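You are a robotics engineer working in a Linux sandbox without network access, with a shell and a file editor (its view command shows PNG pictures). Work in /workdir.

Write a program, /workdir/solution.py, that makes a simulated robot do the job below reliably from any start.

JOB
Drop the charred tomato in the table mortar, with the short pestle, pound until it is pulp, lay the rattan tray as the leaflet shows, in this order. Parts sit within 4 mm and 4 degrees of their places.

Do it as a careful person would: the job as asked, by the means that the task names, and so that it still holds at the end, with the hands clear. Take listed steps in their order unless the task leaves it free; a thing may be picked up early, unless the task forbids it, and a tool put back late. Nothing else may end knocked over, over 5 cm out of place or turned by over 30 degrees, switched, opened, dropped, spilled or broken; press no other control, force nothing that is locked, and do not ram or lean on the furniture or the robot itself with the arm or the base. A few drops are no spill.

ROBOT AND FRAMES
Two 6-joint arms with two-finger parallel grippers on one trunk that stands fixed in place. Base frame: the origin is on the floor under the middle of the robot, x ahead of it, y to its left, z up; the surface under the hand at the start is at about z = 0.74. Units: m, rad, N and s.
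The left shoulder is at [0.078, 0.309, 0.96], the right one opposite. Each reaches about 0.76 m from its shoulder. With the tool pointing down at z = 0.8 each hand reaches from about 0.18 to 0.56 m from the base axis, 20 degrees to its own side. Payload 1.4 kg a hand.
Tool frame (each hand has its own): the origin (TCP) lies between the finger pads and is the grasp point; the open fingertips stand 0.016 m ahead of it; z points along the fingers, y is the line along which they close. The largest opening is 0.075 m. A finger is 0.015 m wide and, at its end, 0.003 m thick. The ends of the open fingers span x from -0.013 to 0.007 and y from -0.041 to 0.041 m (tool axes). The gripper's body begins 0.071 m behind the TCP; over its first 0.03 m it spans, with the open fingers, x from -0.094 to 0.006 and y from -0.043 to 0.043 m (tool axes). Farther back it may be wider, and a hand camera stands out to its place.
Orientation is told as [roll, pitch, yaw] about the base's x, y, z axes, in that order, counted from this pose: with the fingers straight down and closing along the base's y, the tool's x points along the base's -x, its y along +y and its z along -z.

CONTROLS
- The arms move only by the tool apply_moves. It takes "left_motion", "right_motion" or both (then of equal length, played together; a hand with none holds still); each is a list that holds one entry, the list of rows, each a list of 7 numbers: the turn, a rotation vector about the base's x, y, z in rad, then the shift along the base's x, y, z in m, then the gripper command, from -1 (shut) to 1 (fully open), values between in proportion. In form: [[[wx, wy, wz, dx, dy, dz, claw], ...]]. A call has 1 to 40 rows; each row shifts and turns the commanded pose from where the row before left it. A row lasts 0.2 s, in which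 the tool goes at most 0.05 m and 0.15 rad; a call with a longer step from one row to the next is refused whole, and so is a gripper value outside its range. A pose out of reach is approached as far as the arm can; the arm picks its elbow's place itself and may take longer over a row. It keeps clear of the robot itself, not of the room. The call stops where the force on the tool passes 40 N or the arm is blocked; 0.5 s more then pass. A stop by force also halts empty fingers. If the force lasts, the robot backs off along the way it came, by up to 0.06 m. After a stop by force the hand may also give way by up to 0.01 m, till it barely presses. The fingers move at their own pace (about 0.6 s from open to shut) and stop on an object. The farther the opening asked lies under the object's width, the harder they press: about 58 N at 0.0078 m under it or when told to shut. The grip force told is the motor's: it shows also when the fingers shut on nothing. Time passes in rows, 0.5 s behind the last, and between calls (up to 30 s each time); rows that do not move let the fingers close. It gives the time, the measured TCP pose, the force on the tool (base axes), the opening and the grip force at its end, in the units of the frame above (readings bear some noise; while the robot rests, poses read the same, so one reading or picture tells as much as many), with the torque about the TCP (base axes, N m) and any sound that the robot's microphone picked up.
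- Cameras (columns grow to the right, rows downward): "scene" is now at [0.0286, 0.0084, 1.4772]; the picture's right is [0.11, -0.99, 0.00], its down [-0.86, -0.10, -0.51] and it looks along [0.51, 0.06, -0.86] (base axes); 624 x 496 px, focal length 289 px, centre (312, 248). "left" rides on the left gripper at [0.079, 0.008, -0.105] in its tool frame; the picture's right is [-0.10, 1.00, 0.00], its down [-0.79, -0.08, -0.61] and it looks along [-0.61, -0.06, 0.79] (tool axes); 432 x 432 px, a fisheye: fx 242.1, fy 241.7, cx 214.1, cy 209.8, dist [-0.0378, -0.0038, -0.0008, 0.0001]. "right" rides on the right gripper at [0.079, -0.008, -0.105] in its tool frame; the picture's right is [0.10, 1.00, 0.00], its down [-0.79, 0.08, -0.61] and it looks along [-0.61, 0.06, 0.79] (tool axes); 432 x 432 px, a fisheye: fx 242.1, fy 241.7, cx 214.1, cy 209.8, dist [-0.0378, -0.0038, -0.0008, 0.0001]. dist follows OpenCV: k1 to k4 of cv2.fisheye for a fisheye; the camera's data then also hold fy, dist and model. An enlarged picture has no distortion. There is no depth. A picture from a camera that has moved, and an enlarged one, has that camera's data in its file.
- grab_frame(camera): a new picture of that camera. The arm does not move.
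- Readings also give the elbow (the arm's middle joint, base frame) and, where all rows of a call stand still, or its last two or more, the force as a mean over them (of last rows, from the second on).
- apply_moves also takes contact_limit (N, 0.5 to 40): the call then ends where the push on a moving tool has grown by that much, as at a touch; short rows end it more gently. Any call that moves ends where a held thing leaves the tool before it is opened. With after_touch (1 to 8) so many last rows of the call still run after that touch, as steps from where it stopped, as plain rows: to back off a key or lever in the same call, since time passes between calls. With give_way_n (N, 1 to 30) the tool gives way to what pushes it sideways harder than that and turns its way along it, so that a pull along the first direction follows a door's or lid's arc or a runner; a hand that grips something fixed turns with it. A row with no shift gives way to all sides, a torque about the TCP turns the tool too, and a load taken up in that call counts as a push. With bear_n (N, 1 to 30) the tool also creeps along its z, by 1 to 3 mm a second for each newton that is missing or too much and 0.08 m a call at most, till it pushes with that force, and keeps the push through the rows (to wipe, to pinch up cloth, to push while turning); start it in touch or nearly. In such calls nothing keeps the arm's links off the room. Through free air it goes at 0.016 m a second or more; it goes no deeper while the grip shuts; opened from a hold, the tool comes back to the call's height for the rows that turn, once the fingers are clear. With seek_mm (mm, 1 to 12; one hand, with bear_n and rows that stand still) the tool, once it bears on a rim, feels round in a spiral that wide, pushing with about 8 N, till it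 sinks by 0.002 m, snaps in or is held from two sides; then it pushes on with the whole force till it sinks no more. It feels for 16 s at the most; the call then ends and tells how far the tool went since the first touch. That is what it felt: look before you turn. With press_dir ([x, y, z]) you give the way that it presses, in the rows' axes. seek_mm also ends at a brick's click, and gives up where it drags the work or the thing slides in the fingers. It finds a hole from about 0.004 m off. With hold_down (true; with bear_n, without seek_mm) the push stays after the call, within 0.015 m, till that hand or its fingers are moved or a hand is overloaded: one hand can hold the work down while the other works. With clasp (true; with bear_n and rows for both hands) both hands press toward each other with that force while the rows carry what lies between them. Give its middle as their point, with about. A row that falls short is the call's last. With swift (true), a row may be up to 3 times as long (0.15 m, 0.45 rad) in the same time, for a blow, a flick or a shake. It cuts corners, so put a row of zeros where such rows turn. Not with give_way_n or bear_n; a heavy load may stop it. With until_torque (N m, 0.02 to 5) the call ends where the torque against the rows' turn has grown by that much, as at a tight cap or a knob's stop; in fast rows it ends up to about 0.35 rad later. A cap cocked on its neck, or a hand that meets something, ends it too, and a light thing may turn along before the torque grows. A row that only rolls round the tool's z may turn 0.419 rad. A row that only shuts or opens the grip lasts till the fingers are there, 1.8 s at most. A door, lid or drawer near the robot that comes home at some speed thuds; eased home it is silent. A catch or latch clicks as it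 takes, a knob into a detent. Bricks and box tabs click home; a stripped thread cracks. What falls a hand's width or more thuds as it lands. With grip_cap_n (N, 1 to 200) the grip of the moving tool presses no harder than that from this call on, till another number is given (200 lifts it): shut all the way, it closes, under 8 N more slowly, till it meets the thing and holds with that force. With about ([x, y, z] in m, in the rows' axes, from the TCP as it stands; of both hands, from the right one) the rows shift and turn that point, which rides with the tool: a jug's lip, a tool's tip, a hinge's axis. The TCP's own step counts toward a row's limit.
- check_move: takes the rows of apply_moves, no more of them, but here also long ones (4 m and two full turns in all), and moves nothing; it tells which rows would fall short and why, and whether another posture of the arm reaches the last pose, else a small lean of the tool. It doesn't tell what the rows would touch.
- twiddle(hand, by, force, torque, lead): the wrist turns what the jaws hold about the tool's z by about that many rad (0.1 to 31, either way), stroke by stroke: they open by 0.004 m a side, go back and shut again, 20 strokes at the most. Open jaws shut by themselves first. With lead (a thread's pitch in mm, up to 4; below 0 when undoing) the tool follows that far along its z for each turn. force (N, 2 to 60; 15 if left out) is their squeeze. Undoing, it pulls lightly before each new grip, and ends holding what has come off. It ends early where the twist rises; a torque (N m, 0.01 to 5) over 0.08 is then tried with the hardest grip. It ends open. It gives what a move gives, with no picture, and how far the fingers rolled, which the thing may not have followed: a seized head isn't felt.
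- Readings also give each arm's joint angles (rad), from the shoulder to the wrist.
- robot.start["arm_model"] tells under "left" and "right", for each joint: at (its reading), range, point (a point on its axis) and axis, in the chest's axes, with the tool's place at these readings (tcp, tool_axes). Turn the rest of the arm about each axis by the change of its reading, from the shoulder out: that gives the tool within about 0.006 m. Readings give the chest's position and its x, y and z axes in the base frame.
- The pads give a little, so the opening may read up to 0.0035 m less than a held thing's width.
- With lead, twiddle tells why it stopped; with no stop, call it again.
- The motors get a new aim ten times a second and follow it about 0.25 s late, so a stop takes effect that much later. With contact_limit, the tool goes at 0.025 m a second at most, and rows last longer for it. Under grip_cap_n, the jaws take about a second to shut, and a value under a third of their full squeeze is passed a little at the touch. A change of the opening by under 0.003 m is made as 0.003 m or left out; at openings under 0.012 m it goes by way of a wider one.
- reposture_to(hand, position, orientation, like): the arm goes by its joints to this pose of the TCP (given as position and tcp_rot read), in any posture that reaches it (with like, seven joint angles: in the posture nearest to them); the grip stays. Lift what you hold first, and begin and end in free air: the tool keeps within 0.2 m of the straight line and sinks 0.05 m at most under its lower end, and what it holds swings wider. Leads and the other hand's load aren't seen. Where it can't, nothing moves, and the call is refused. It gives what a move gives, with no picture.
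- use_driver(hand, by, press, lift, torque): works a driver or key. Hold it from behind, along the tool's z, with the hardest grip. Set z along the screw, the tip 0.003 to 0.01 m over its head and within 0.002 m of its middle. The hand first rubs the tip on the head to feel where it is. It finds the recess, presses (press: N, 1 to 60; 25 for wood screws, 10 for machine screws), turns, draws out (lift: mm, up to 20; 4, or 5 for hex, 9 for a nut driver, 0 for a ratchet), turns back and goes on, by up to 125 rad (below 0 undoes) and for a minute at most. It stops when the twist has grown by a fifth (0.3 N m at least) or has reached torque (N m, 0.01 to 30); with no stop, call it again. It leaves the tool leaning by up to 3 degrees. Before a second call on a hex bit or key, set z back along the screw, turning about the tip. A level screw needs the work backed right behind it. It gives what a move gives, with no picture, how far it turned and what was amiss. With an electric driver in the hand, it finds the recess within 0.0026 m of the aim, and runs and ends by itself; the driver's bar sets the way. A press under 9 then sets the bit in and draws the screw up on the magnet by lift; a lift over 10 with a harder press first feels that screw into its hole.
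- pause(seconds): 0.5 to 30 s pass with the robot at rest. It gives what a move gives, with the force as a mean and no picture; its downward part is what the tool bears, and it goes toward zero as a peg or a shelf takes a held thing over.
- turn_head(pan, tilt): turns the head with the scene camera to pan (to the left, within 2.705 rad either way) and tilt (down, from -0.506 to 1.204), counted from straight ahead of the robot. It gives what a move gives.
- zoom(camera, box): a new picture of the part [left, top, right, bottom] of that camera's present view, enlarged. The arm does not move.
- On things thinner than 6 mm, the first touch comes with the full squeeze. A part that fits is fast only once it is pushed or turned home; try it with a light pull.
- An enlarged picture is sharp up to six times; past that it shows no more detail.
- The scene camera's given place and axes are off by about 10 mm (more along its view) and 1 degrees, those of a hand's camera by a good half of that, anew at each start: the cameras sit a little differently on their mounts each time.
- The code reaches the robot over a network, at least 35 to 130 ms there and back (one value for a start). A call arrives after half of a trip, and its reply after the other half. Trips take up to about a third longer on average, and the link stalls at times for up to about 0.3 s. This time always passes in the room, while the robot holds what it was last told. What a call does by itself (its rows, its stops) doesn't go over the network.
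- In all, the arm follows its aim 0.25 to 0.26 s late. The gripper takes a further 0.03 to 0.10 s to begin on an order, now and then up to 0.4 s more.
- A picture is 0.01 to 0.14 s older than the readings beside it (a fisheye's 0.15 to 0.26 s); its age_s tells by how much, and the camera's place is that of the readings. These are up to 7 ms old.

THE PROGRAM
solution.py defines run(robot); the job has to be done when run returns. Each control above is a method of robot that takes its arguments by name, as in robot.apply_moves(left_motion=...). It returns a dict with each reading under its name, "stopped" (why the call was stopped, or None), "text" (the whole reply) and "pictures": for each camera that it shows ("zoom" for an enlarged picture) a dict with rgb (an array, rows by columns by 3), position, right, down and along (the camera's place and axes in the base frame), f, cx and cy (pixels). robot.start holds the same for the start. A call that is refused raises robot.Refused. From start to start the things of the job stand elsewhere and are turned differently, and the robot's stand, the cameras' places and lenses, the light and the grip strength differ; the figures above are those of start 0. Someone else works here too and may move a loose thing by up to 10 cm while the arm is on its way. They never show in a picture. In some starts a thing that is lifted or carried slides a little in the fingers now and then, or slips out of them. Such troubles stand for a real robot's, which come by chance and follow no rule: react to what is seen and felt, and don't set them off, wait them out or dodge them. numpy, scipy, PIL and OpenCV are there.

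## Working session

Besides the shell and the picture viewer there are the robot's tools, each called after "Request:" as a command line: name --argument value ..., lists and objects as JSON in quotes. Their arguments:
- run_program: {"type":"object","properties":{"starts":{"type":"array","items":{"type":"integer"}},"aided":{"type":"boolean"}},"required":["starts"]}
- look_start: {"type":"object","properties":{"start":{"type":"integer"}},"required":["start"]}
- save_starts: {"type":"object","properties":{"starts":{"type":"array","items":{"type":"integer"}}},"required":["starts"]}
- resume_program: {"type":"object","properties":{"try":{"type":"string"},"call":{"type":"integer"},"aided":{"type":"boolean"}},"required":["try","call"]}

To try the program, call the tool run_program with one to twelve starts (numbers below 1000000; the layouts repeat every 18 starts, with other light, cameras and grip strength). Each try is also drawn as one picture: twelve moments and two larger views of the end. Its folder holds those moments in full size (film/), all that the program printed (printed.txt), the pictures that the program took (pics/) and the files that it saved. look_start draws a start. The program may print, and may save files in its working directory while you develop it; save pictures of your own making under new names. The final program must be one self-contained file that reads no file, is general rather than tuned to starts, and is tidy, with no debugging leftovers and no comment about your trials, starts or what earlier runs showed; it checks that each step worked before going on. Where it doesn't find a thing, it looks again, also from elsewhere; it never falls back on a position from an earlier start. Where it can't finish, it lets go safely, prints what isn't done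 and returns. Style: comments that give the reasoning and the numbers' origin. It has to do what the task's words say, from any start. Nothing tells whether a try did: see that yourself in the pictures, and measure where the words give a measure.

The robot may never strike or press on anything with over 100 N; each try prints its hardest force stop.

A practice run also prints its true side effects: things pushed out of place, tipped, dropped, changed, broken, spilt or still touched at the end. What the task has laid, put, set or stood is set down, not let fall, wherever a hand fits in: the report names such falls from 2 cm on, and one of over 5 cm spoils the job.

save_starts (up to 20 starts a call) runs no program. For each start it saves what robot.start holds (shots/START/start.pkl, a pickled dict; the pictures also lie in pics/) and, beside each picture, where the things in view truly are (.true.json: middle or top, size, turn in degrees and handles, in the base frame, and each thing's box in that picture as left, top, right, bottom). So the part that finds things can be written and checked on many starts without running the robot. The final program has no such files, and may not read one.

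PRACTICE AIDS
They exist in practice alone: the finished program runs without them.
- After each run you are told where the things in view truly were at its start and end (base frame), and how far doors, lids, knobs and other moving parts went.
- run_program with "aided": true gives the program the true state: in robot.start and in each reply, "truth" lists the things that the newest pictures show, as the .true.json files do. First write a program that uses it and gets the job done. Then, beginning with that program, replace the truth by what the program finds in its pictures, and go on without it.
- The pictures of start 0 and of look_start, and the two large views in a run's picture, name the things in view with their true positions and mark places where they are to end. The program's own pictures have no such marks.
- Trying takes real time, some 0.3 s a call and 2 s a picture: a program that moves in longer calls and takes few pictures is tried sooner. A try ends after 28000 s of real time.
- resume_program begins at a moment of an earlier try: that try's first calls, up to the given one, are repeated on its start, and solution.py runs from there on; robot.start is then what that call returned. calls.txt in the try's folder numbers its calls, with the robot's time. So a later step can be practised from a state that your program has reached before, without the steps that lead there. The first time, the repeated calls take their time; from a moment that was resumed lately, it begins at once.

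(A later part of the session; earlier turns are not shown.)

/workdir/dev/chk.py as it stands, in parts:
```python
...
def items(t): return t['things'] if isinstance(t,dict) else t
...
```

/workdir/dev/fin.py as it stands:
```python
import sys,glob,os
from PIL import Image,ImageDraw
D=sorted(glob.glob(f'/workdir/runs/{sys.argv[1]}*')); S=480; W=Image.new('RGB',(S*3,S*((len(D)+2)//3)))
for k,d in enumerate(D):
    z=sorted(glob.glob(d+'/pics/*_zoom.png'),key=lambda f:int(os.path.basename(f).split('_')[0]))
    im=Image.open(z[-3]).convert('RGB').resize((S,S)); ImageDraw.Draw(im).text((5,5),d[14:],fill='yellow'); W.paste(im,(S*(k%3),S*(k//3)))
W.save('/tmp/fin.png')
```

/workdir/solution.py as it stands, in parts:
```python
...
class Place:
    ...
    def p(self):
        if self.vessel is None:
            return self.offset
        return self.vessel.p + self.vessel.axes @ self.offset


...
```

View /tmp/fin.png

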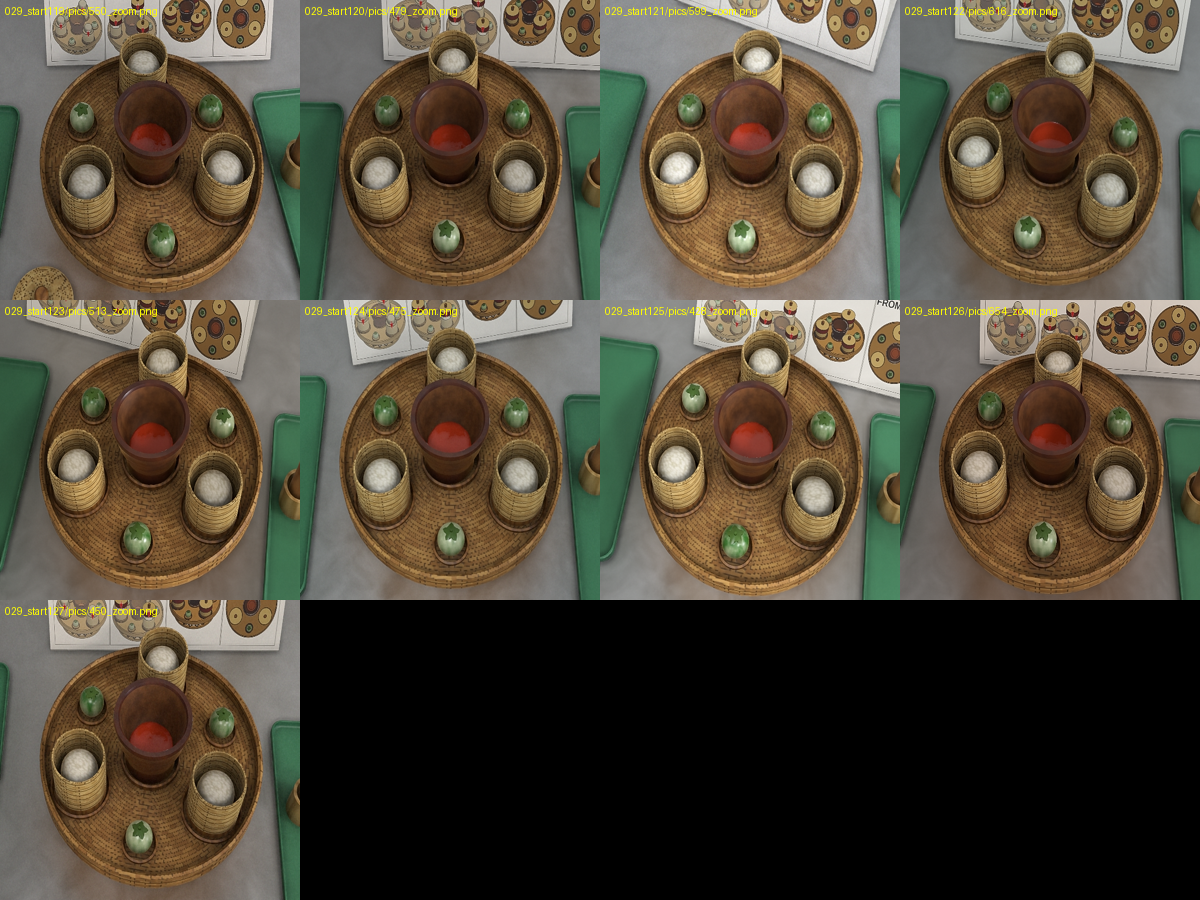

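Request:
run_program --starts '[128,129,130,131,132,133,134,135,136]'

```text
start 128: the program ran to its end; ended at 918 s after 556 calls; force stops 0; side effects: none; picture: runs/030_start128/film.png
truly, at the start (base frame, m): charred tomato middle [0.499, -0.281, 0.761], turned -72.0 degrees; table mortar middle [0.36, -0.231, 0.786], turned -92.0 degrees; short pestle middle [0.492, -0.198, 0.815], turned -92.0 degrees; rattan tray middle [0.516, 0.044, 0.783], turned -87.0 degrees; rice basket middle [0.35, 0.351, 0.779], turned -85.0 degrees; sticky rice ball middle [0.325, -0.365, 0.767], turned -92.0 degrees; basket lid middle [0.338, 0.47, 0.771], turned -85.0 degrees; round aubergine middle [0.578, -0.374, 0.762], turned -92.0 degrees; rice basket middle [0.461, 0.362, 0.779], turned -85.0 degrees; sticky rice ball middle [0.41, -0.368, 0.767], turned -92.0 degrees; basket lid middle [0.45, 0.481, 0.771], turned -85.0 degrees; round aubergine middle [0.581, -0.299, 0.762], turned -92.0 degrees; rice basket middle [0.573, 0.372, 0.779], turned -85.0 degrees; sticky rice ball middle [0.495, -0.371, 0.767], turned -92.0 degrees; basket lid middle [0.561, 0.492, 0.771], turned -85.0 degrees; round aubergine middle [0.584, -0.224, 0.762], turned -92.0 degrees
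truly, at the end (base frame, m): table mortar middle [0.515, 0.045, 0.849], turned -86.0 degrees; short pestle middle [0.492, -0.197, 0.815], turned -91.0 degrees; rattan tray middle [0.516, 0.044, 0.783], turned -87.0 degrees; rice basket middle [0.453, 0.139, 0.842], turned -126.0 degrees; basket lid middle [0.454, 0.139, 0.876], turned -141.0 degrees; round aubergine middle [0.579, -0.055, 0.825], turned -56.0 degrees; rice basket middle [0.627, 0.051, 0.842], turned -77.0 degrees; basket lid middle [0.626, 0.051, 0.876], turned -146.0 degrees; round aubergine middle [0.398, 0.039, 0.825], turned -63.0 degrees; rice basket middle [0.463, -0.056, 0.842], turned -138.0 degrees; basket lid middle [0.463, -0.055, 0.876], turned -148.0 degrees; round aubergine middle [0.57, 0.15, 0.825], turned -3.0 degrees; basket tray middle [0.456, 0.421, 0.747], turned -85.0 degrees; serving tray middle [0.454, -0.284, 0.762], turned -92.0 degrees
Trying again: the aubergine is not where it was.

start 129: the program ran to its end; ended at 789 s after 502 calls; force stops 0; side effects: none; picture: runs/030_start129/film.png
truly, at the start (base frame, m): charred tomato middle [0.456, -0.244, 0.761], turned -63.0 degrees; table mortar middle [0.311, -0.217, 0.786], turned -83.0 degrees; short pestle middle [0.435, -0.163, 0.815], turned -83.0 degrees; rattan tray middle [0.413, 0.092, 0.783], turned -93.0 degrees; rice basket middle [0.307, 0.434, 0.779], turned -96.0 degrees; sticky rice ball middle [0.299, -0.355, 0.767], turned -83.0 degrees; basket lid middle [0.32, 0.554, 0.771], turned -96.0 degrees; round aubergine middle [0.55, -0.322, 0.762], turned -83.0 degrees; rice basket middle [0.419, 0.422, 0.779], turned -96.0 degrees; sticky rice ball middle [0.383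, -0.344, 0.767], turned -83.0 degrees; basket lid middle [0.432, 0.541, 0.771], turned -96.0 degrees; round aubergine middle [0.54, -0.248, 0.762], turned -83.0 degrees; rice basket middle [0.53, 0.41, 0.779], turned -96.0 degrees; sticky rice ball middle [0.468, -0.333, 0.767], turned -83.0 degrees; basket lid middle [0.543, 0.529, 0.771], turned -96.0 degrees; round aubergine middle [0.531, -0.173, 0.762], turned -83.0 degrees
truly, at the end (base frame, m): table mortar middle [0.413, 0.092, 0.849], turned -69.0 degrees; short pestle middle [0.434, -0.163, 0.815], turned -83.0 degrees; rattan tray middle [0.413, 0.092, 0.783], turned -93.0 degrees; rice basket middle [0.351, -0.003, 0.842], turned -176.0 degrees; basket lid middle [0.525, 0.083, 0.876], turned -164.0 degrees; round aubergine middle [0.479, 0.19, 0.825], turned 10.0 degrees; rice basket middle [0.525, 0.084, 0.842], turned -139.0 degrees; basket lid middle [0.363, 0.19, 0.876], turned -148.0 degrees; round aubergine middle [0.466, -0.013, 0.825], turned -54.0 degrees; rice basket middle [0.362, 0.191, 0.842], turned -122.0 degrees; basket lid middle [0.351, -0.003, 0.876], turned -167.0 degrees; round aubergine middle [0.294, 0.099, 0.825], turned -46.0 degrees; basket tray middle [0.425, 0.482, 0.747], turned -96.0 degrees; serving tray middle [0.412, -0.255, 0.762], turned -83.0 degrees; red napkin middle [0.483, -0.708, 0.757], its own corners [[0.414, -0.629, 0.741], [0.411, -0.782, 0.741], [0.55, -0.757, 0.741], [0.531, -0.619, 0.743]], 28% lying open

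start 130: the program ran to its end; ended at 837 s after 533 calls; force stops 0; side effects: none; picture: runs/030_start130/film.png
truly, at the start (base frame, m): charred tomato middle [0.502, -0.265, 0.761], turned -70.0 degrees; table mortar middle [0.362, -0.22, 0.786], turned -90.0 degrees; short pestle middle [0.492, -0.182, 0.815], turned -90.0 degrees; rattan tray middle [0.472, 0.054, 0.783], turned -90.0 degrees; rice basket middle [0.35, 0.344, 0.779], turned -91.0 degrees; sticky rice ball middle [0.332, -0.355, 0.767], turned -90.0 degrees; basket lid middle [0.352, 0.464, 0.771], turned -91.0 degrees; round aubergine middle [0.585, -0.355, 0.762], turned -90.0 degrees; rice basket middle [0.462, 0.343, 0.779], turned -91.0 degrees; sticky rice ball middle [0.417, -0.355, 0.767], turned -90.0 degrees; basket lid middle [0.464, 0.463, 0.771], turned -91.0 degrees; round aubergine middle [0.585, -0.28, 0.762], turned -90.0 degrees; rice basket middle [0.574, 0.342, 0.779], turned -91.0 degrees; sticky rice ball middle [0.502, -0.355, 0.767], turned -90.0 degrees; basket lid middle [0.575, 0.462, 0.771], turned -91.0 degrees; round aubergine middle [0.585, -0.205, 0.762], turned -90.0 degrees
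truly, at the end (base frame, m): table mortar middle [0.473, 0.055, 0.849], turned -80.0 degrees; short pestle middle [0.491, -0.182, 0.815], turned -90.0 degrees; rattan tray middle [0.472, 0.054, 0.783], turned -90.0 degrees; rice basket middle [0.414, -0.044, 0.842], turned -149.0 degrees; basket lid middle [0.416, 0.151, 0.876], turned -142.0 degrees; round aubergine middle [0.53, -0.049, 0.825], turned -56.0 degrees; rice basket middle [0.584, 0.053, 0.842], turned -121.0 degrees; basket lid middle [0.583, 0.053, 0.876], turned -138.0 degrees; round aubergine middle [0.533, 0.155, 0.825], turned -4.0 degrees; rice basket middle [0.416, 0.151, 0.842], turned -112.0 degrees; basket lid middle [0.414, -0.045, 0.876], turned -151.0 degrees; round aubergine middle [0.353, 0.054, 0.825], turned -40.0 degrees; basket tray middle [0.463, 0.403, 0.747], turned -91.0 degrees; serving tray middle [0.457, -0.27, 0.762], turned -90.0 degrees
Trying again: the aubergine is not where it was.

start 131: the program ran to its end; ended at 826 s after 520 calls; force stops 0; side effects: none; picture: runs/030_start131/film.png
truly, at the start (base frame, m): charred tomato middle [0.496, -0.269, 0.761], turned -66.0 degrees; table mortar middle [0.353, -0.235, 0.786], turned -86.0 degrees; short pestle middle [0.48, -0.187, 0.815], turned -86.0 degrees; rattan tray middle [0.477, 0.05, 0.783], turned -90.0 degrees; rice basket middle [0.349, 0.383, 0.779], turned -105.0 degrees; sticky rice ball middle [0.334, -0.372, 0.767], turned -86.0 degrees; basket lid middle [0.38, 0.499, 0.771], turned -105.0 degrees; round aubergine middle [0.586, -0.353, 0.762], turned -86.0 degrees; rice basket middle [0.457, 0.354, 0.779], turned -105.0 degrees; sticky rice ball middle [0.418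, -0.366, 0.767], turned -86.0 degrees; basket lid middle [0.488, 0.47, 0.771], turned -105.0 degrees; round aubergine middle [0.58, -0.278, 0.762], turned -86.0 degrees; rice basket middle [0.565, 0.325, 0.779], turned -105.0 degrees; sticky rice ball middle [0.503, -0.359, 0.767], turned -86.0 degrees; basket lid middle [0.596, 0.441, 0.771], turned -105.0 degrees; basket tray middle [0.473, 0.412, 0.747], turned -105.0 degrees
truly, at the end (base frame, m): table mortar middle [0.476, 0.051, 0.849], turned -71.0 degrees; short pestle middle [0.479, -0.188, 0.815], turned -86.0 degrees; rattan tray middle [0.477, 0.05, 0.783], turned -90.0 degrees; rice basket middle [0.42, 0.147, 0.842], turned -147.0 degrees; basket lid middle [0.589, 0.05, 0.876], turned -163.0 degrees; round aubergine middle [0.536, 0.153, 0.825], turned 29.0 degrees; rice basket middle [0.59, 0.05, 0.842], turned -139.0 degrees; basket lid middle [0.419, -0.048, 0.876], turned -172.0 degrees; round aubergine middle [0.536, -0.053, 0.825], turned -60.0 degrees; rice basket middle [0.42, -0.047, 0.842], turned -157.0 degrees; basket lid middle [0.42, 0.148, 0.876], turned -143.0 degrees; round aubergine middle [0.36, 0.051, 0.825], turned -60.0 degrees; basket tray middle [0.473, 0.412, 0.747], turned -105.0 degrees; serving tray middle [0.452, -0.278, 0.762], turned -86.0 degrees
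Trying again: the rice ball has slid in the fingers.

start 132: the program ran to its end; ended at 868 s after 547 calls; force stops 0; side effects: none; picture: runs/030_start132/film.png
truly, at the start (base frame, m): charred tomato middle [0.547, -0.242, 0.761], turned -64.0 degrees; table mortar middle [0.403, -0.212, 0.786], turned -84.0 degrees; short pestle middle [0.529, -0.161, 0.815], turned -84.0 degrees; rattan tray middle [0.522, 0.092, 0.783], turned -91.0 degrees; rice basket middle [0.404, 0.378, 0.779], turned -89.0 degrees; sticky rice ball middle [0.388, -0.35, 0.767], turned -84.0 degrees; basket lid middle [0.402, 0.498, 0.771], turned -89.0 degrees; round aubergine middle [0.639, -0.323, 0.762], turned -84.0 degrees; rice basket middle [0.516, 0.38, 0.779], turned -89.0 degrees; sticky rice ball middle [0.472, -0.341, 0.767], turned -84.0 degrees; basket lid middle [0.514, 0.5, 0.771], turned -89.0 degrees; round aubergine middle [0.631, -0.249, 0.762], turned -84.0 degrees; rice basket middle [0.628, 0.382, 0.779], turned -89.0 degrees; sticky rice ball middle [0.557, -0.332, 0.767], turned -84.0 degrees; basket lid middle [0.626, 0.502, 0.771], turned -89.0 degrees; round aubergine middle [0.624, -0.174, 0.762], turned -84.0 degrees
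truly, at the end (base frame, m): table mortar middle [0.523, 0.09, 0.849], turned -76.0 degrees; short pestle middle [0.529, -0.16, 0.815], turned -84.0 degrees; rattan tray middle [0.522, 0.092, 0.783], turned -91.0 degrees; rice basket middle [0.636, 0.089, 0.842], turned -131.0 degrees; basket lid middle [0.634, 0.089, 0.876], turned -137.0 degrees; round aubergine middle [0.577, -0.011, 0.825], turned -47.0 degrees; rice basket middle [0.468, 0.19, 0.842], turned -110.0 degrees; basket lid middle [0.468, 0.189, 0.876], turned -126.0 degrees; round aubergine middle [0.584, 0.192, 0.825], turned -16.0 degrees; rice basket middle [0.462, -0.004, 0.842], turned -136.0 degrees; basket lid middle [0.461, -0.004, 0.876], turned -143.0 degrees; round aubergine middle [0.404, 0.097, 0.825], turned -55.0 degrees; basket tray middle [0.515, 0.44, 0.747], turned -89.0 degrees

start 133: the program ran to its end; ended at 936 s after 597 calls; force stops 0; side effects: none; picture: runs/030_start133/film.png
truly, at the start (base frame, m): charred tomato middle [0.502, -0.315, 0.761], turned -70.0 degrees; table mortar middle [0.362, -0.27, 0.786], turned -90.0 degrees; short pestle middle [0.492, -0.232, 0.815], turned -90.0 degrees; rattan tray middle [0.477, 0.0, 0.783], turned -90.0 degrees; rice basket middle [0.355, 0.292, 0.779], turned -81.0 degrees; sticky rice ball middle [0.332, -0.405, 0.767], turned -90.0 degrees; basket lid middle [0.336, 0.41, 0.771], turned -81.0 degrees; round aubergine middle [0.585, -0.405, 0.762], turned -90.0 degrees; rice basket middle [0.465, 0.309, 0.779], turned -81.0 degrees; sticky rice ball middle [0.417, -0.405, 0.767], turned -90.0 degrees; basket lid middle [0.446, 0.428, 0.771], turned -81.0 degrees; round aubergine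 middle [0.585, -0.33, 0.762], turned -90.0 degrees; rice basket middle [0.576, 0.327, 0.779], turned -81.0 degrees; sticky rice ball middle [0.502, -0.405, 0.767], turned -90.0 degrees; basket lid middle [0.557, 0.446, 0.771], turned -81.0 degrees; round aubergine middle [0.585, -0.255, 0.762], turned -90.0 degrees
truly, at the end (base frame, m): table mortar middle [0.478, 0.001, 0.849], turned -65.0 degrees; short pestle middle [0.491, -0.232, 0.815], turned -90.0 degrees; rattan tray middle [0.477, 0.0, 0.783], turned -90.0 degrees; rice basket middle [0.419, 0.098, 0.842], turned -107.0 degrees; basket lid middle [0.42, 0.097, 0.876], turned -131.0 degrees; round aubergine middle [0.537, 0.102, 0.825], turned 12.0 degrees; rice basket middle [0.59, -0.002, 0.842], turned -101.0 degrees; basket lid middle [0.59, -0.001, 0.876], turned -128.0 degrees; round aubergine middle [0.537, -0.102, 0.825], turned -65.0 degrees; rice basket middle [0.42, -0.098, 0.842], turned -132.0 degrees; basket lid middle [0.419, -0.098, 0.876], turned -144.0 degrees; round aubergine middle [0.36, 0.0, 0.825], turned -39.0 degrees; basket tray middle [0.456, 0.369, 0.747], turned -81.0 degrees; serving tray middle [0.457, -0.32, 0.762], turned -90.0 degrees
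Trying again: the aubergine is not where it was.

start 134: the program ran to its end; ended at 821 s after 508 calls; force stops 0; side effects: none; picture: runs/030_start134/film.png
truly, at the start (base frame, m): charred tomato middle [0.503, -0.275, 0.761], turned -65.0 degrees; table mortar middle [0.36, -0.242, 0.786], turned -85.0 degrees; short pestle middle [0.486, -0.193, 0.815], turned -85.0 degrees; rattan tray middle [0.441, 0.051, 0.783], turned -90.0 degrees; rice basket middle [0.327, 0.338, 0.779], turned -89.0 degrees; sticky rice ball middle [0.341, -0.379, 0.767], turned -85.0 degrees; basket lid middle [0.324, 0.458, 0.771], turned -89.0 degrees; round aubergine middle [0.593, -0.358, 0.762], turned -85.0 degrees; rice basket middle [0.439, 0.341, 0.779], turned -89.0 degrees; sticky rice ball middle [0.425, -0.372, 0.767], turned -85.0 degrees; basket lid middle [0.436, 0.461, 0.771], turned -89.0 degrees; round aubergine middle [0.587, -0.284, 0.762], turned -85.0 degrees; rice basket middle [0.551, 0.344, 0.779], turned -89.0 degrees; sticky rice ball middle [0.51, -0.365, 0.767], turned -85.0 degrees; basket lid middle [0.548, 0.464, 0.771], turned -89.0 degrees; round aubergine middle [0.581, -0.209, 0.762], turned -85.0 degrees
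truly, at the end (base frame, m): table mortar middle [0.441, 0.052, 0.849], turned -55.0 degrees; short pestle middle [0.486, -0.193, 0.815], turned -86.0 degrees; rattan tray middle [0.441, 0.051, 0.783], turned -90.0 degrees; rice basket middle [0.383, -0.046, 0.842], turned -165.0 degrees; basket lid middle [0.383, -0.047, 0.876], turned -177.0 degrees; round aubergine middle [0.5, -0.051, 0.825], turned -50.0 degrees; rice basket middle [0.553, 0.05, 0.842], turned -119.0 degrees; basket lid middle [0.553, 0.05, 0.876], turned -138.0 degrees; round aubergine middle [0.501, 0.153, 0.825], turned -4.0 degrees; rice basket middle [0.384, 0.15, 0.842], turned -114.0 degrees; basket lid middle [0.385, 0.148, 0.876], turned -130.0 degrees; round aubergine middle [0.321, 0.052, 0.825], turned -56.0 degrees; basket tray middle [0.437, 0.401, 0.747], turned -89.0 degrees; serving tray middle [0.459, -0.284, 0.762], turned -85.0 degrees

start 135: the program ran to its end; ended at 825 s after 507 calls; force stops 0; side effects: none; picture: runs/030_start135/film.png
truly, at the start (base frame, m): charred tomato middle [0.5, -0.286, 0.761], turned -66.0 degrees; table mortar middle [0.356, -0.252, 0.786], turned -86.0 degrees; short pestle middle [0.483, -0.205, 0.815], turned -86.0 degrees; rattan tray middle [0.491, 0.043, 0.783], turned -89.0 degrees; rice basket middle [0.376, 0.342, 0.779], turned -79.0 degrees; sticky rice ball middle [0.337, -0.389, 0.767], turned -86.0 degrees; basket lid middle [0.353, 0.46, 0.771], turned -79.0 degrees; round aubergine middle [0.589, -0.37, 0.762], turned -86.0 degrees; rice basket middle [0.486, 0.364, 0.779], turned -79.0 degrees; sticky rice ball middle [0.422, -0.383, 0.767], turned -86.0 degrees; basket lid middle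 [0.463, 0.482, 0.771], turned -79.0 degrees; round aubergine middle [0.583, -0.295, 0.762], turned -86.0 degrees; rice basket middle [0.596, 0.386, 0.779], turned -79.0 degrees; sticky rice ball middle [0.506, -0.376, 0.767], turned -86.0 degrees; basket lid middle [0.573, 0.504, 0.771], turned -79.0 degrees; round aubergine middle [0.578, -0.221, 0.762], turned -86.0 degrees
truly, at the end (base frame, m): table mortar middle [0.491, 0.043, 0.849], turned -78.0 degrees; short pestle middle [0.482, -0.203, 0.815], turned -86.0 degrees; rattan tray middle [0.491, 0.043, 0.783], turned -89.0 degrees; rice basket middle [0.602, 0.045, 0.842], turned -109.0 degrees; basket lid middle [0.438, -0.059, 0.876], turned -149.0 degrees; round aubergine middle [0.547, 0.146, 0.825], turned 18.0 degrees; rice basket middle [0.439, -0.057, 0.842], turned -130.0 degrees; sticky rice ball middle [0.43, 0.138, 0.842], turned -25.0 degrees; basket lid middle [0.601, 0.045, 0.876], turned -127.0 degrees; round aubergine middle [0.553, -0.057, 0.825], turned -60.0 degrees; rice basket middle [0.43, 0.138, 0.842], turned -109.0 degrees; basket lid middle [0.432, 0.138, 0.876], turned -123.0 degrees; round aubergine middle [0.373, 0.041, 0.825], turned -54.0 degrees; basket tray middle [0.475, 0.423, 0.747], turned -79.0 degrees; serving tray middle [0.455, -0.295, 0.762], turned -86.0 degrees

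start 136: the program ran to its end; ended at 828 s after 508 calls; force stops 0; side effects: none; picture: runs/030_start136/film.png
truly, at the start (base frame, m): charred tomato middle [0.552, -0.265, 0.761], turned -70.0 degrees; table mortar middle [0.412, -0.22, 0.786], turned -90.0 degrees; short pestle middle [0.542, -0.182, 0.815], turned -90.0 degrees; rattan tray middle [0.514, 0.051, 0.783], turned -88.0 degrees; rice basket middle [0.418, 0.338, 0.779], turned -90.0 degrees; sticky rice ball middle [0.382, -0.355, 0.767], turned -90.0 degrees; basket lid middle [0.418, 0.458, 0.771], turned -90.0 degrees; round aubergine middle [0.635, -0.355, 0.762], turned -90.0 degrees; rice basket middle [0.53, 0.338, 0.779], turned -90.0 degrees; sticky rice ball middle [0.467, -0.355, 0.767], turned -90.0 degrees; basket lid middle [0.53, 0.458, 0.771], turned -90.0 degrees; round aubergine middle [0.635, -0.28, 0.762], turned -90.0 degrees; rice basket middle [0.642, 0.338, 0.779], turned -90.0 degrees; sticky rice ball middle [0.552, -0.355, 0.767], turned -90.0 degrees; basket lid middle [0.642, 0.458, 0.771], turned -90.0 degrees; round aubergine middle [0.635, -0.205, 0.762], turned -90.0 degrees
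truly, at the end (base frame, m): table mortar middle [0.515, 0.052, 0.849], turned -47.0 degrees; short pestle middle [0.543, -0.181, 0.815], turned -90.0 degrees; rattan tray middle [0.514, 0.051, 0.783], turned -88.0 degrees; rice basket middle [0.627, 0.055, 0.842], turned -118.0 degrees; basket lid middle [0.626, 0.055, 0.876], turned -150.0 degrees; round aubergine middle [0.571, 0.156, 0.825], turned -21.0 degrees; rice basket middle [0.46, -0.048, 0.842], turned -140.0 degrees; basket lid middle [0.46, -0.049, 0.876], turned -150.0 degrees; round aubergine middle [0.578, -0.05, 0.825], turned -66.0 degrees; rice basket middle [0.454, 0.146, 0.842], turned -124.0 degrees; sticky rice ball middle [0.454, 0.146, 0.842], turned -34.0 degrees; basket lid middle [0.454, 0.146, 0.876], turned -126.0 degrees; round aubergine middle [0.396, 0.048, 0.825], turned -58.0 degrees; basket tray middle [0.53, 0.398, 0.747], turned -90.0 degrees; serving tray middle [0.507, -0.27, 0.762], turned -90.0 degrees
```

```bash
cd /workdir/dev; cat > meas.py <<'E'
import numpy as np
# start: tray x y yaw | mortar | baskets | lids | aubergines | balls seen
D={119:"527 -100 -90|527 -99|640 -100 470 -1 472 -197|640 -100 471 -2 471 -197|408 -99 585 -201 588 2|474 -197",
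120:"534 47 -90|532 48|644 47 476 -51 475 145|645 46 475 -51 475 144|593 149 593 -55 415 49|",
121:"497 97 -87|498 98|610 103 445 -3 436 192|447 -4 610 104 436 191|549 202 561 -1 380 92|436 191",
122:"530 86 -95|530 87|641 77 482 187 466 -7|483 187 641 77 465 -7|579 -22 598 182 411 98|466 -7",
123:"477 100 -90|477 99|421 1 588 101 418 197|418 196 420 0 587 101|358 98 535 202 537 -1|",
124:"477 0 -90|477 3|590 0 420 98 421 -97|421 -99 588 0 419 97|536 -102 537 102 359 0|",
125:"427 50 -90|428 51|371 -49 540 49 370 148|370 -50 541 48 371 148|485 -52 310 51 485 153|",
126:"537 37 -91|538 38|653 35 482 135 480 -59|652 35 482 134 479 -60|594 -65 598 139 419 39|480 -58",
127:"483 40 -90|484 41|426 -58 597 38 425 137|426 138 596 38 426 -59|543 -63 543 141 366 41|",
128:"516 44 -87|515 45|453 139 627 51 463 -56|454 139 626 51 463 -55|579 -55 398 39 570 150|",
129:"413 92 -93|413 92|351 -3 525 84 362 191|525 83 363 190 351 -3|479 190 466 -13 294 99|",
130:"472 54 -90|473 55|414 -44 584 53 416 151|416 151 583 53 414 -45|530 -49 533 155 353 54|",
131:"477 50 -90|476 51|420 147 590 50 420 -47|589 50 419 -48 420 148|536 153 536 -53 360 51|",
132:"522 92 -91|523 90|636 89 468 190 462 -4|634 89 468 189 461 -4|577 -11 584 192 404 97|",
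133:"477 0 -90|478 1|419 98 590 -2 420 -98|420 97 590 -1 419 -98|537 102 537 -102 360 0|",
134:"441 51 -90|441 52|383 -46 553 50 384 150|383 -47 553 50 385 148|500 -51 501 153 321 52|",
135:"491 43 -89|491 43|602 45 439 -57 430 138|438 -59 601 45 432 138|547 146 553 -57 373 41|430 138",
136:"514 51 -88|515 52|627 55 460 -48 454 146|626 55 460 -49 454 146|571 156 578 -50 396 48|454 146"}
for s,t in D.items():
    P=[np.array(x.split(),float) for x in t.split('|')]; c=P[0][0]+1j*P[0][1]; y=P[0][2]+90
    ring=lambda r,a:c+r*np.exp(1j*np.radians(y+a+np.array([0,120,240])))
    print(s,*[f"{n} {max([abs(R-(p[0]+1j*p[1])).min() for p in q.reshape(-1,2)],default=np.nan):.1f}" for n,q,R in zip(('mortar','basket','lid','aub','ball'),P[1:],(ring(0,0),ring(113,0),ring(113,0),ring(118,60),ring(113,0)))])
E
python meas.py; cat /workdir/runs/029*/printed.txt /workdir/runs/030*/printed.txt | sort | uniq -c; python fin2.py 030; mv /tmp/fin.png /tmp/fin_b.png; sed -i 's/S=480/S=400/' fin.py; python fin.py 030; md5sum ../solution.py final_v11.py /workdir/runs/030_start136/solution.py; grep -n -i -E "truth|open\(|pickle|trial|earlier run|debug|start [0-9]|TODO" ../solution.py; grep -n "print(" ../solution.py
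```

```text
119 mortar 1.0 basket 1.7 lid 1.0 aub 2.0 ball 3.6
120 mortar 2.2 basket 3.0 lid 2.6 aub 2.2 ball nan
121 mortar 1.4 basket 1.0 lid 1.3 aub 1.6 ball 0.9
122 mortar 1.0 basket 1.8 lid 1.8 aub 2.2 ball 0.9
123 mortar 1.0 basket 2.6 lid 3.2 aub 2.2 ball nan
124 mortar 3.0 basket 1.0 lid 2.0 aub 1.0 ball nan
125 mortar 1.4 basket 1.2 lid 2.2 aub 1.4 ball nan
126 mortar 1.4 basket 3.0 lid 2.0 aub 1.2 ball 2.2
127 mortar 1.4 basket 2.2 lid 2.0 aub 1.6 ball nan
128 mortar 1.4 basket 2.1 lid 3.0 aub 1.3 ball nan
129 mortar 0.0 basket 2.3 lid 3.2 aub 2.0 ball nan
130 mortar 1.4 basket 1.5 lid 2.2 aub 2.3 ball nan
131 mortar 1.4 basket 1.0 lid 1.5 aub 1.4 ball nan
132 mortar 2.2 basket 2.0 lid 2.9 aub 2.9 ball nan
133 mortar 1.4 basket 2.0 lid 1.5 aub 1.0 ball nan
134 mortar 1.0 basket 1.7 lid 1.5 aub 2.2 ball nan
135 mortar 0.0 basket 3.4 lid 3.6 aub 1.7 ball 3.4
136 mortar 1.4 basket 1.2 lid 1.0 aub 1.8 ball 0.8
      2 Trying again: stopped in row 7 (right hand): the held thing left the tool; the commanded pose is now the measured one.
      3 Trying again: the aubergine is not where it was.
      2 Trying again: the basket cannot be set down as it is held.
      1 Trying again: the lid is not where it was.
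      6 Trying again: the rice ball has slid in the fingers.
ab3fd962643c64e57b5c377145e7b772  ../solution.py
ab3fd962643c64e57b5c377145e7b772  final_v11.py
ab3fd962643c64e57b5c377145e7b772  /workdir/runs/030_start136/solution.py
1981:                print(f"Trying again: {setback}.")
1996:                print(f"Trying again: {setback}.")
2021:                print(f"Not done: {text}.")
2031:            print(f"Giving up: {trouble}.")
```

View /tmp/fin.png

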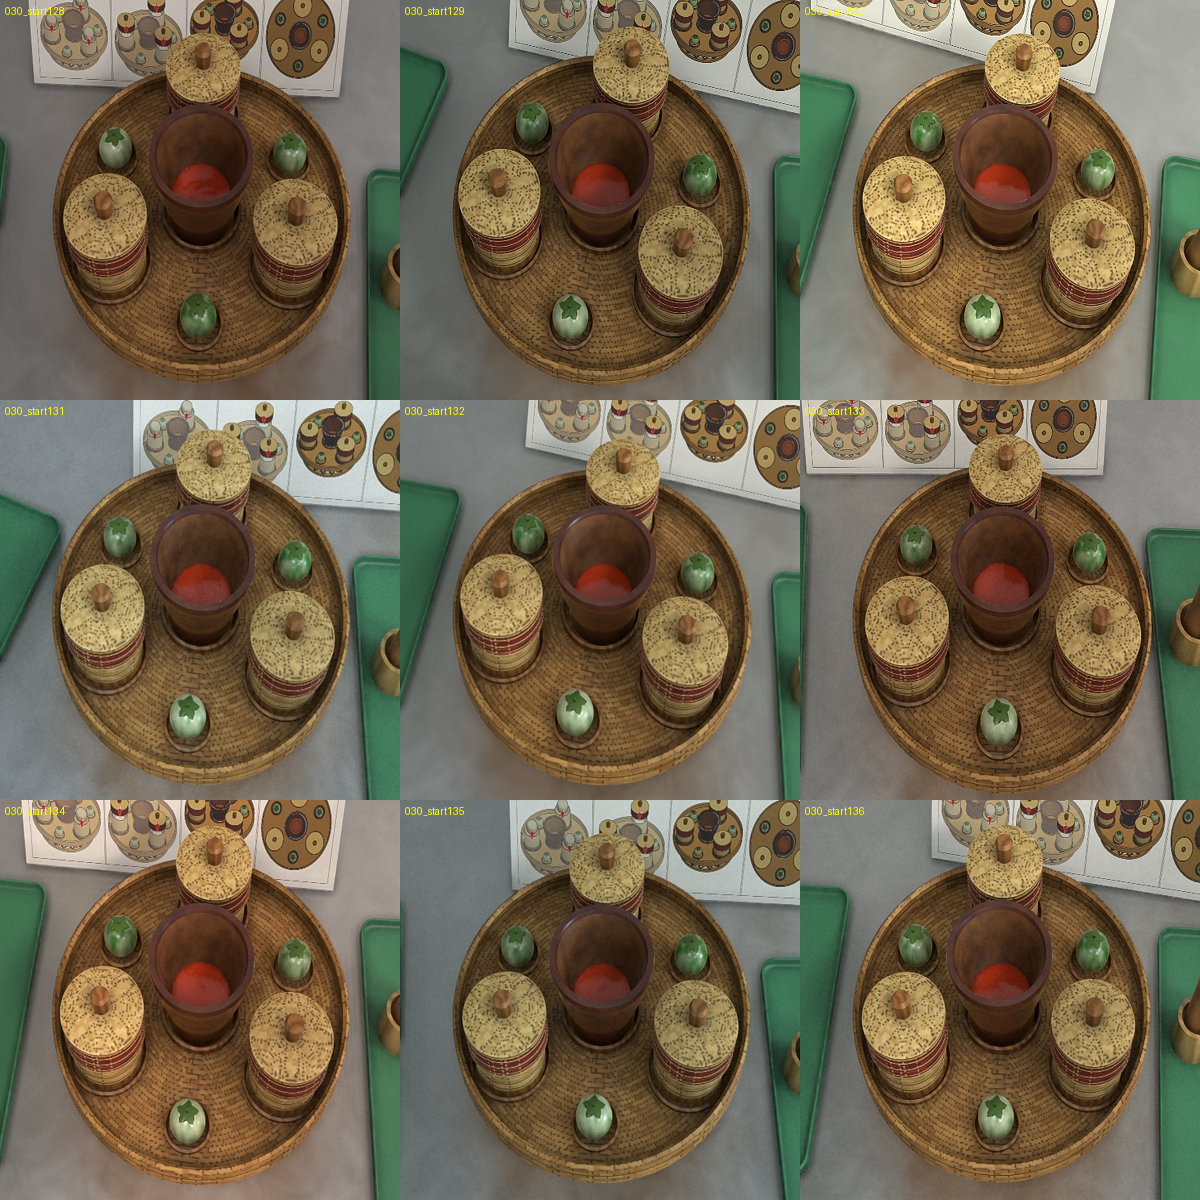

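View /tmp/fin_b.png

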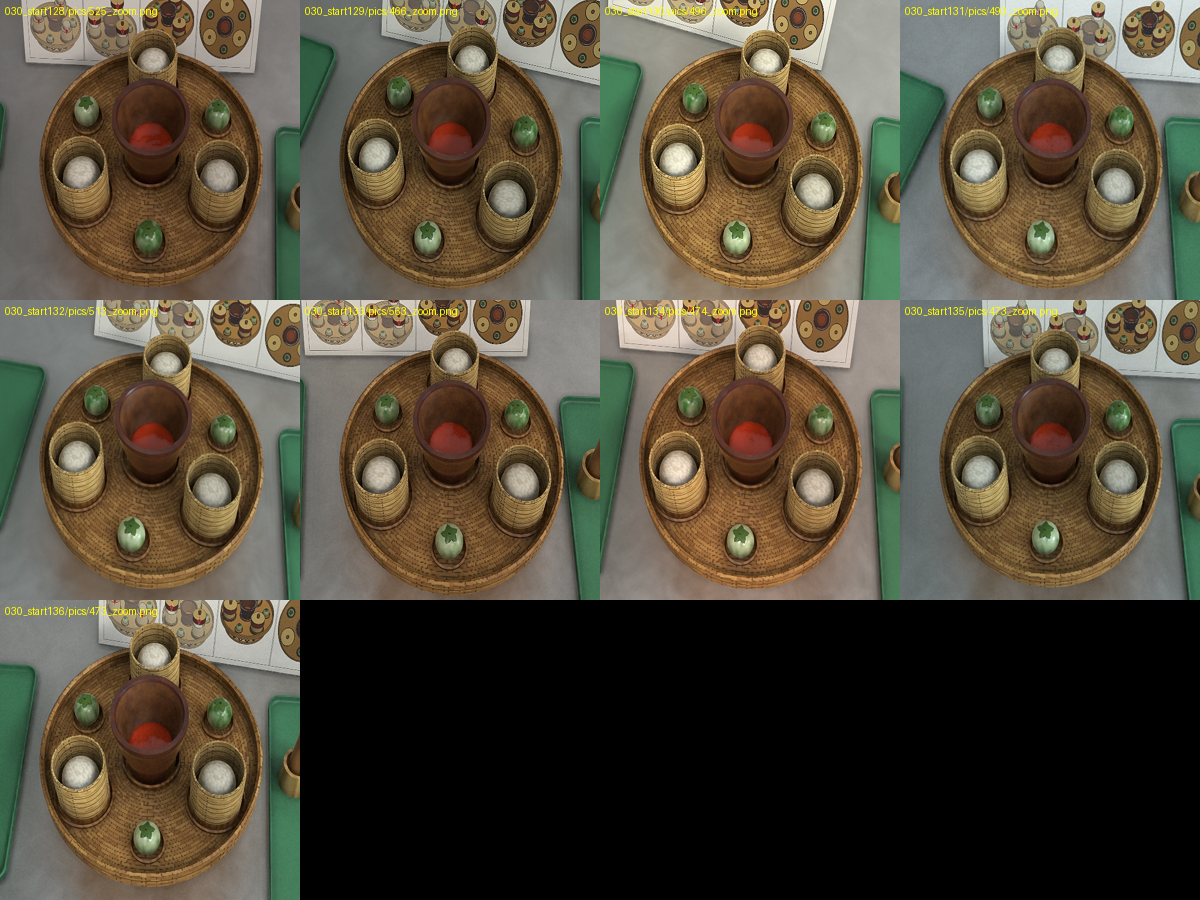

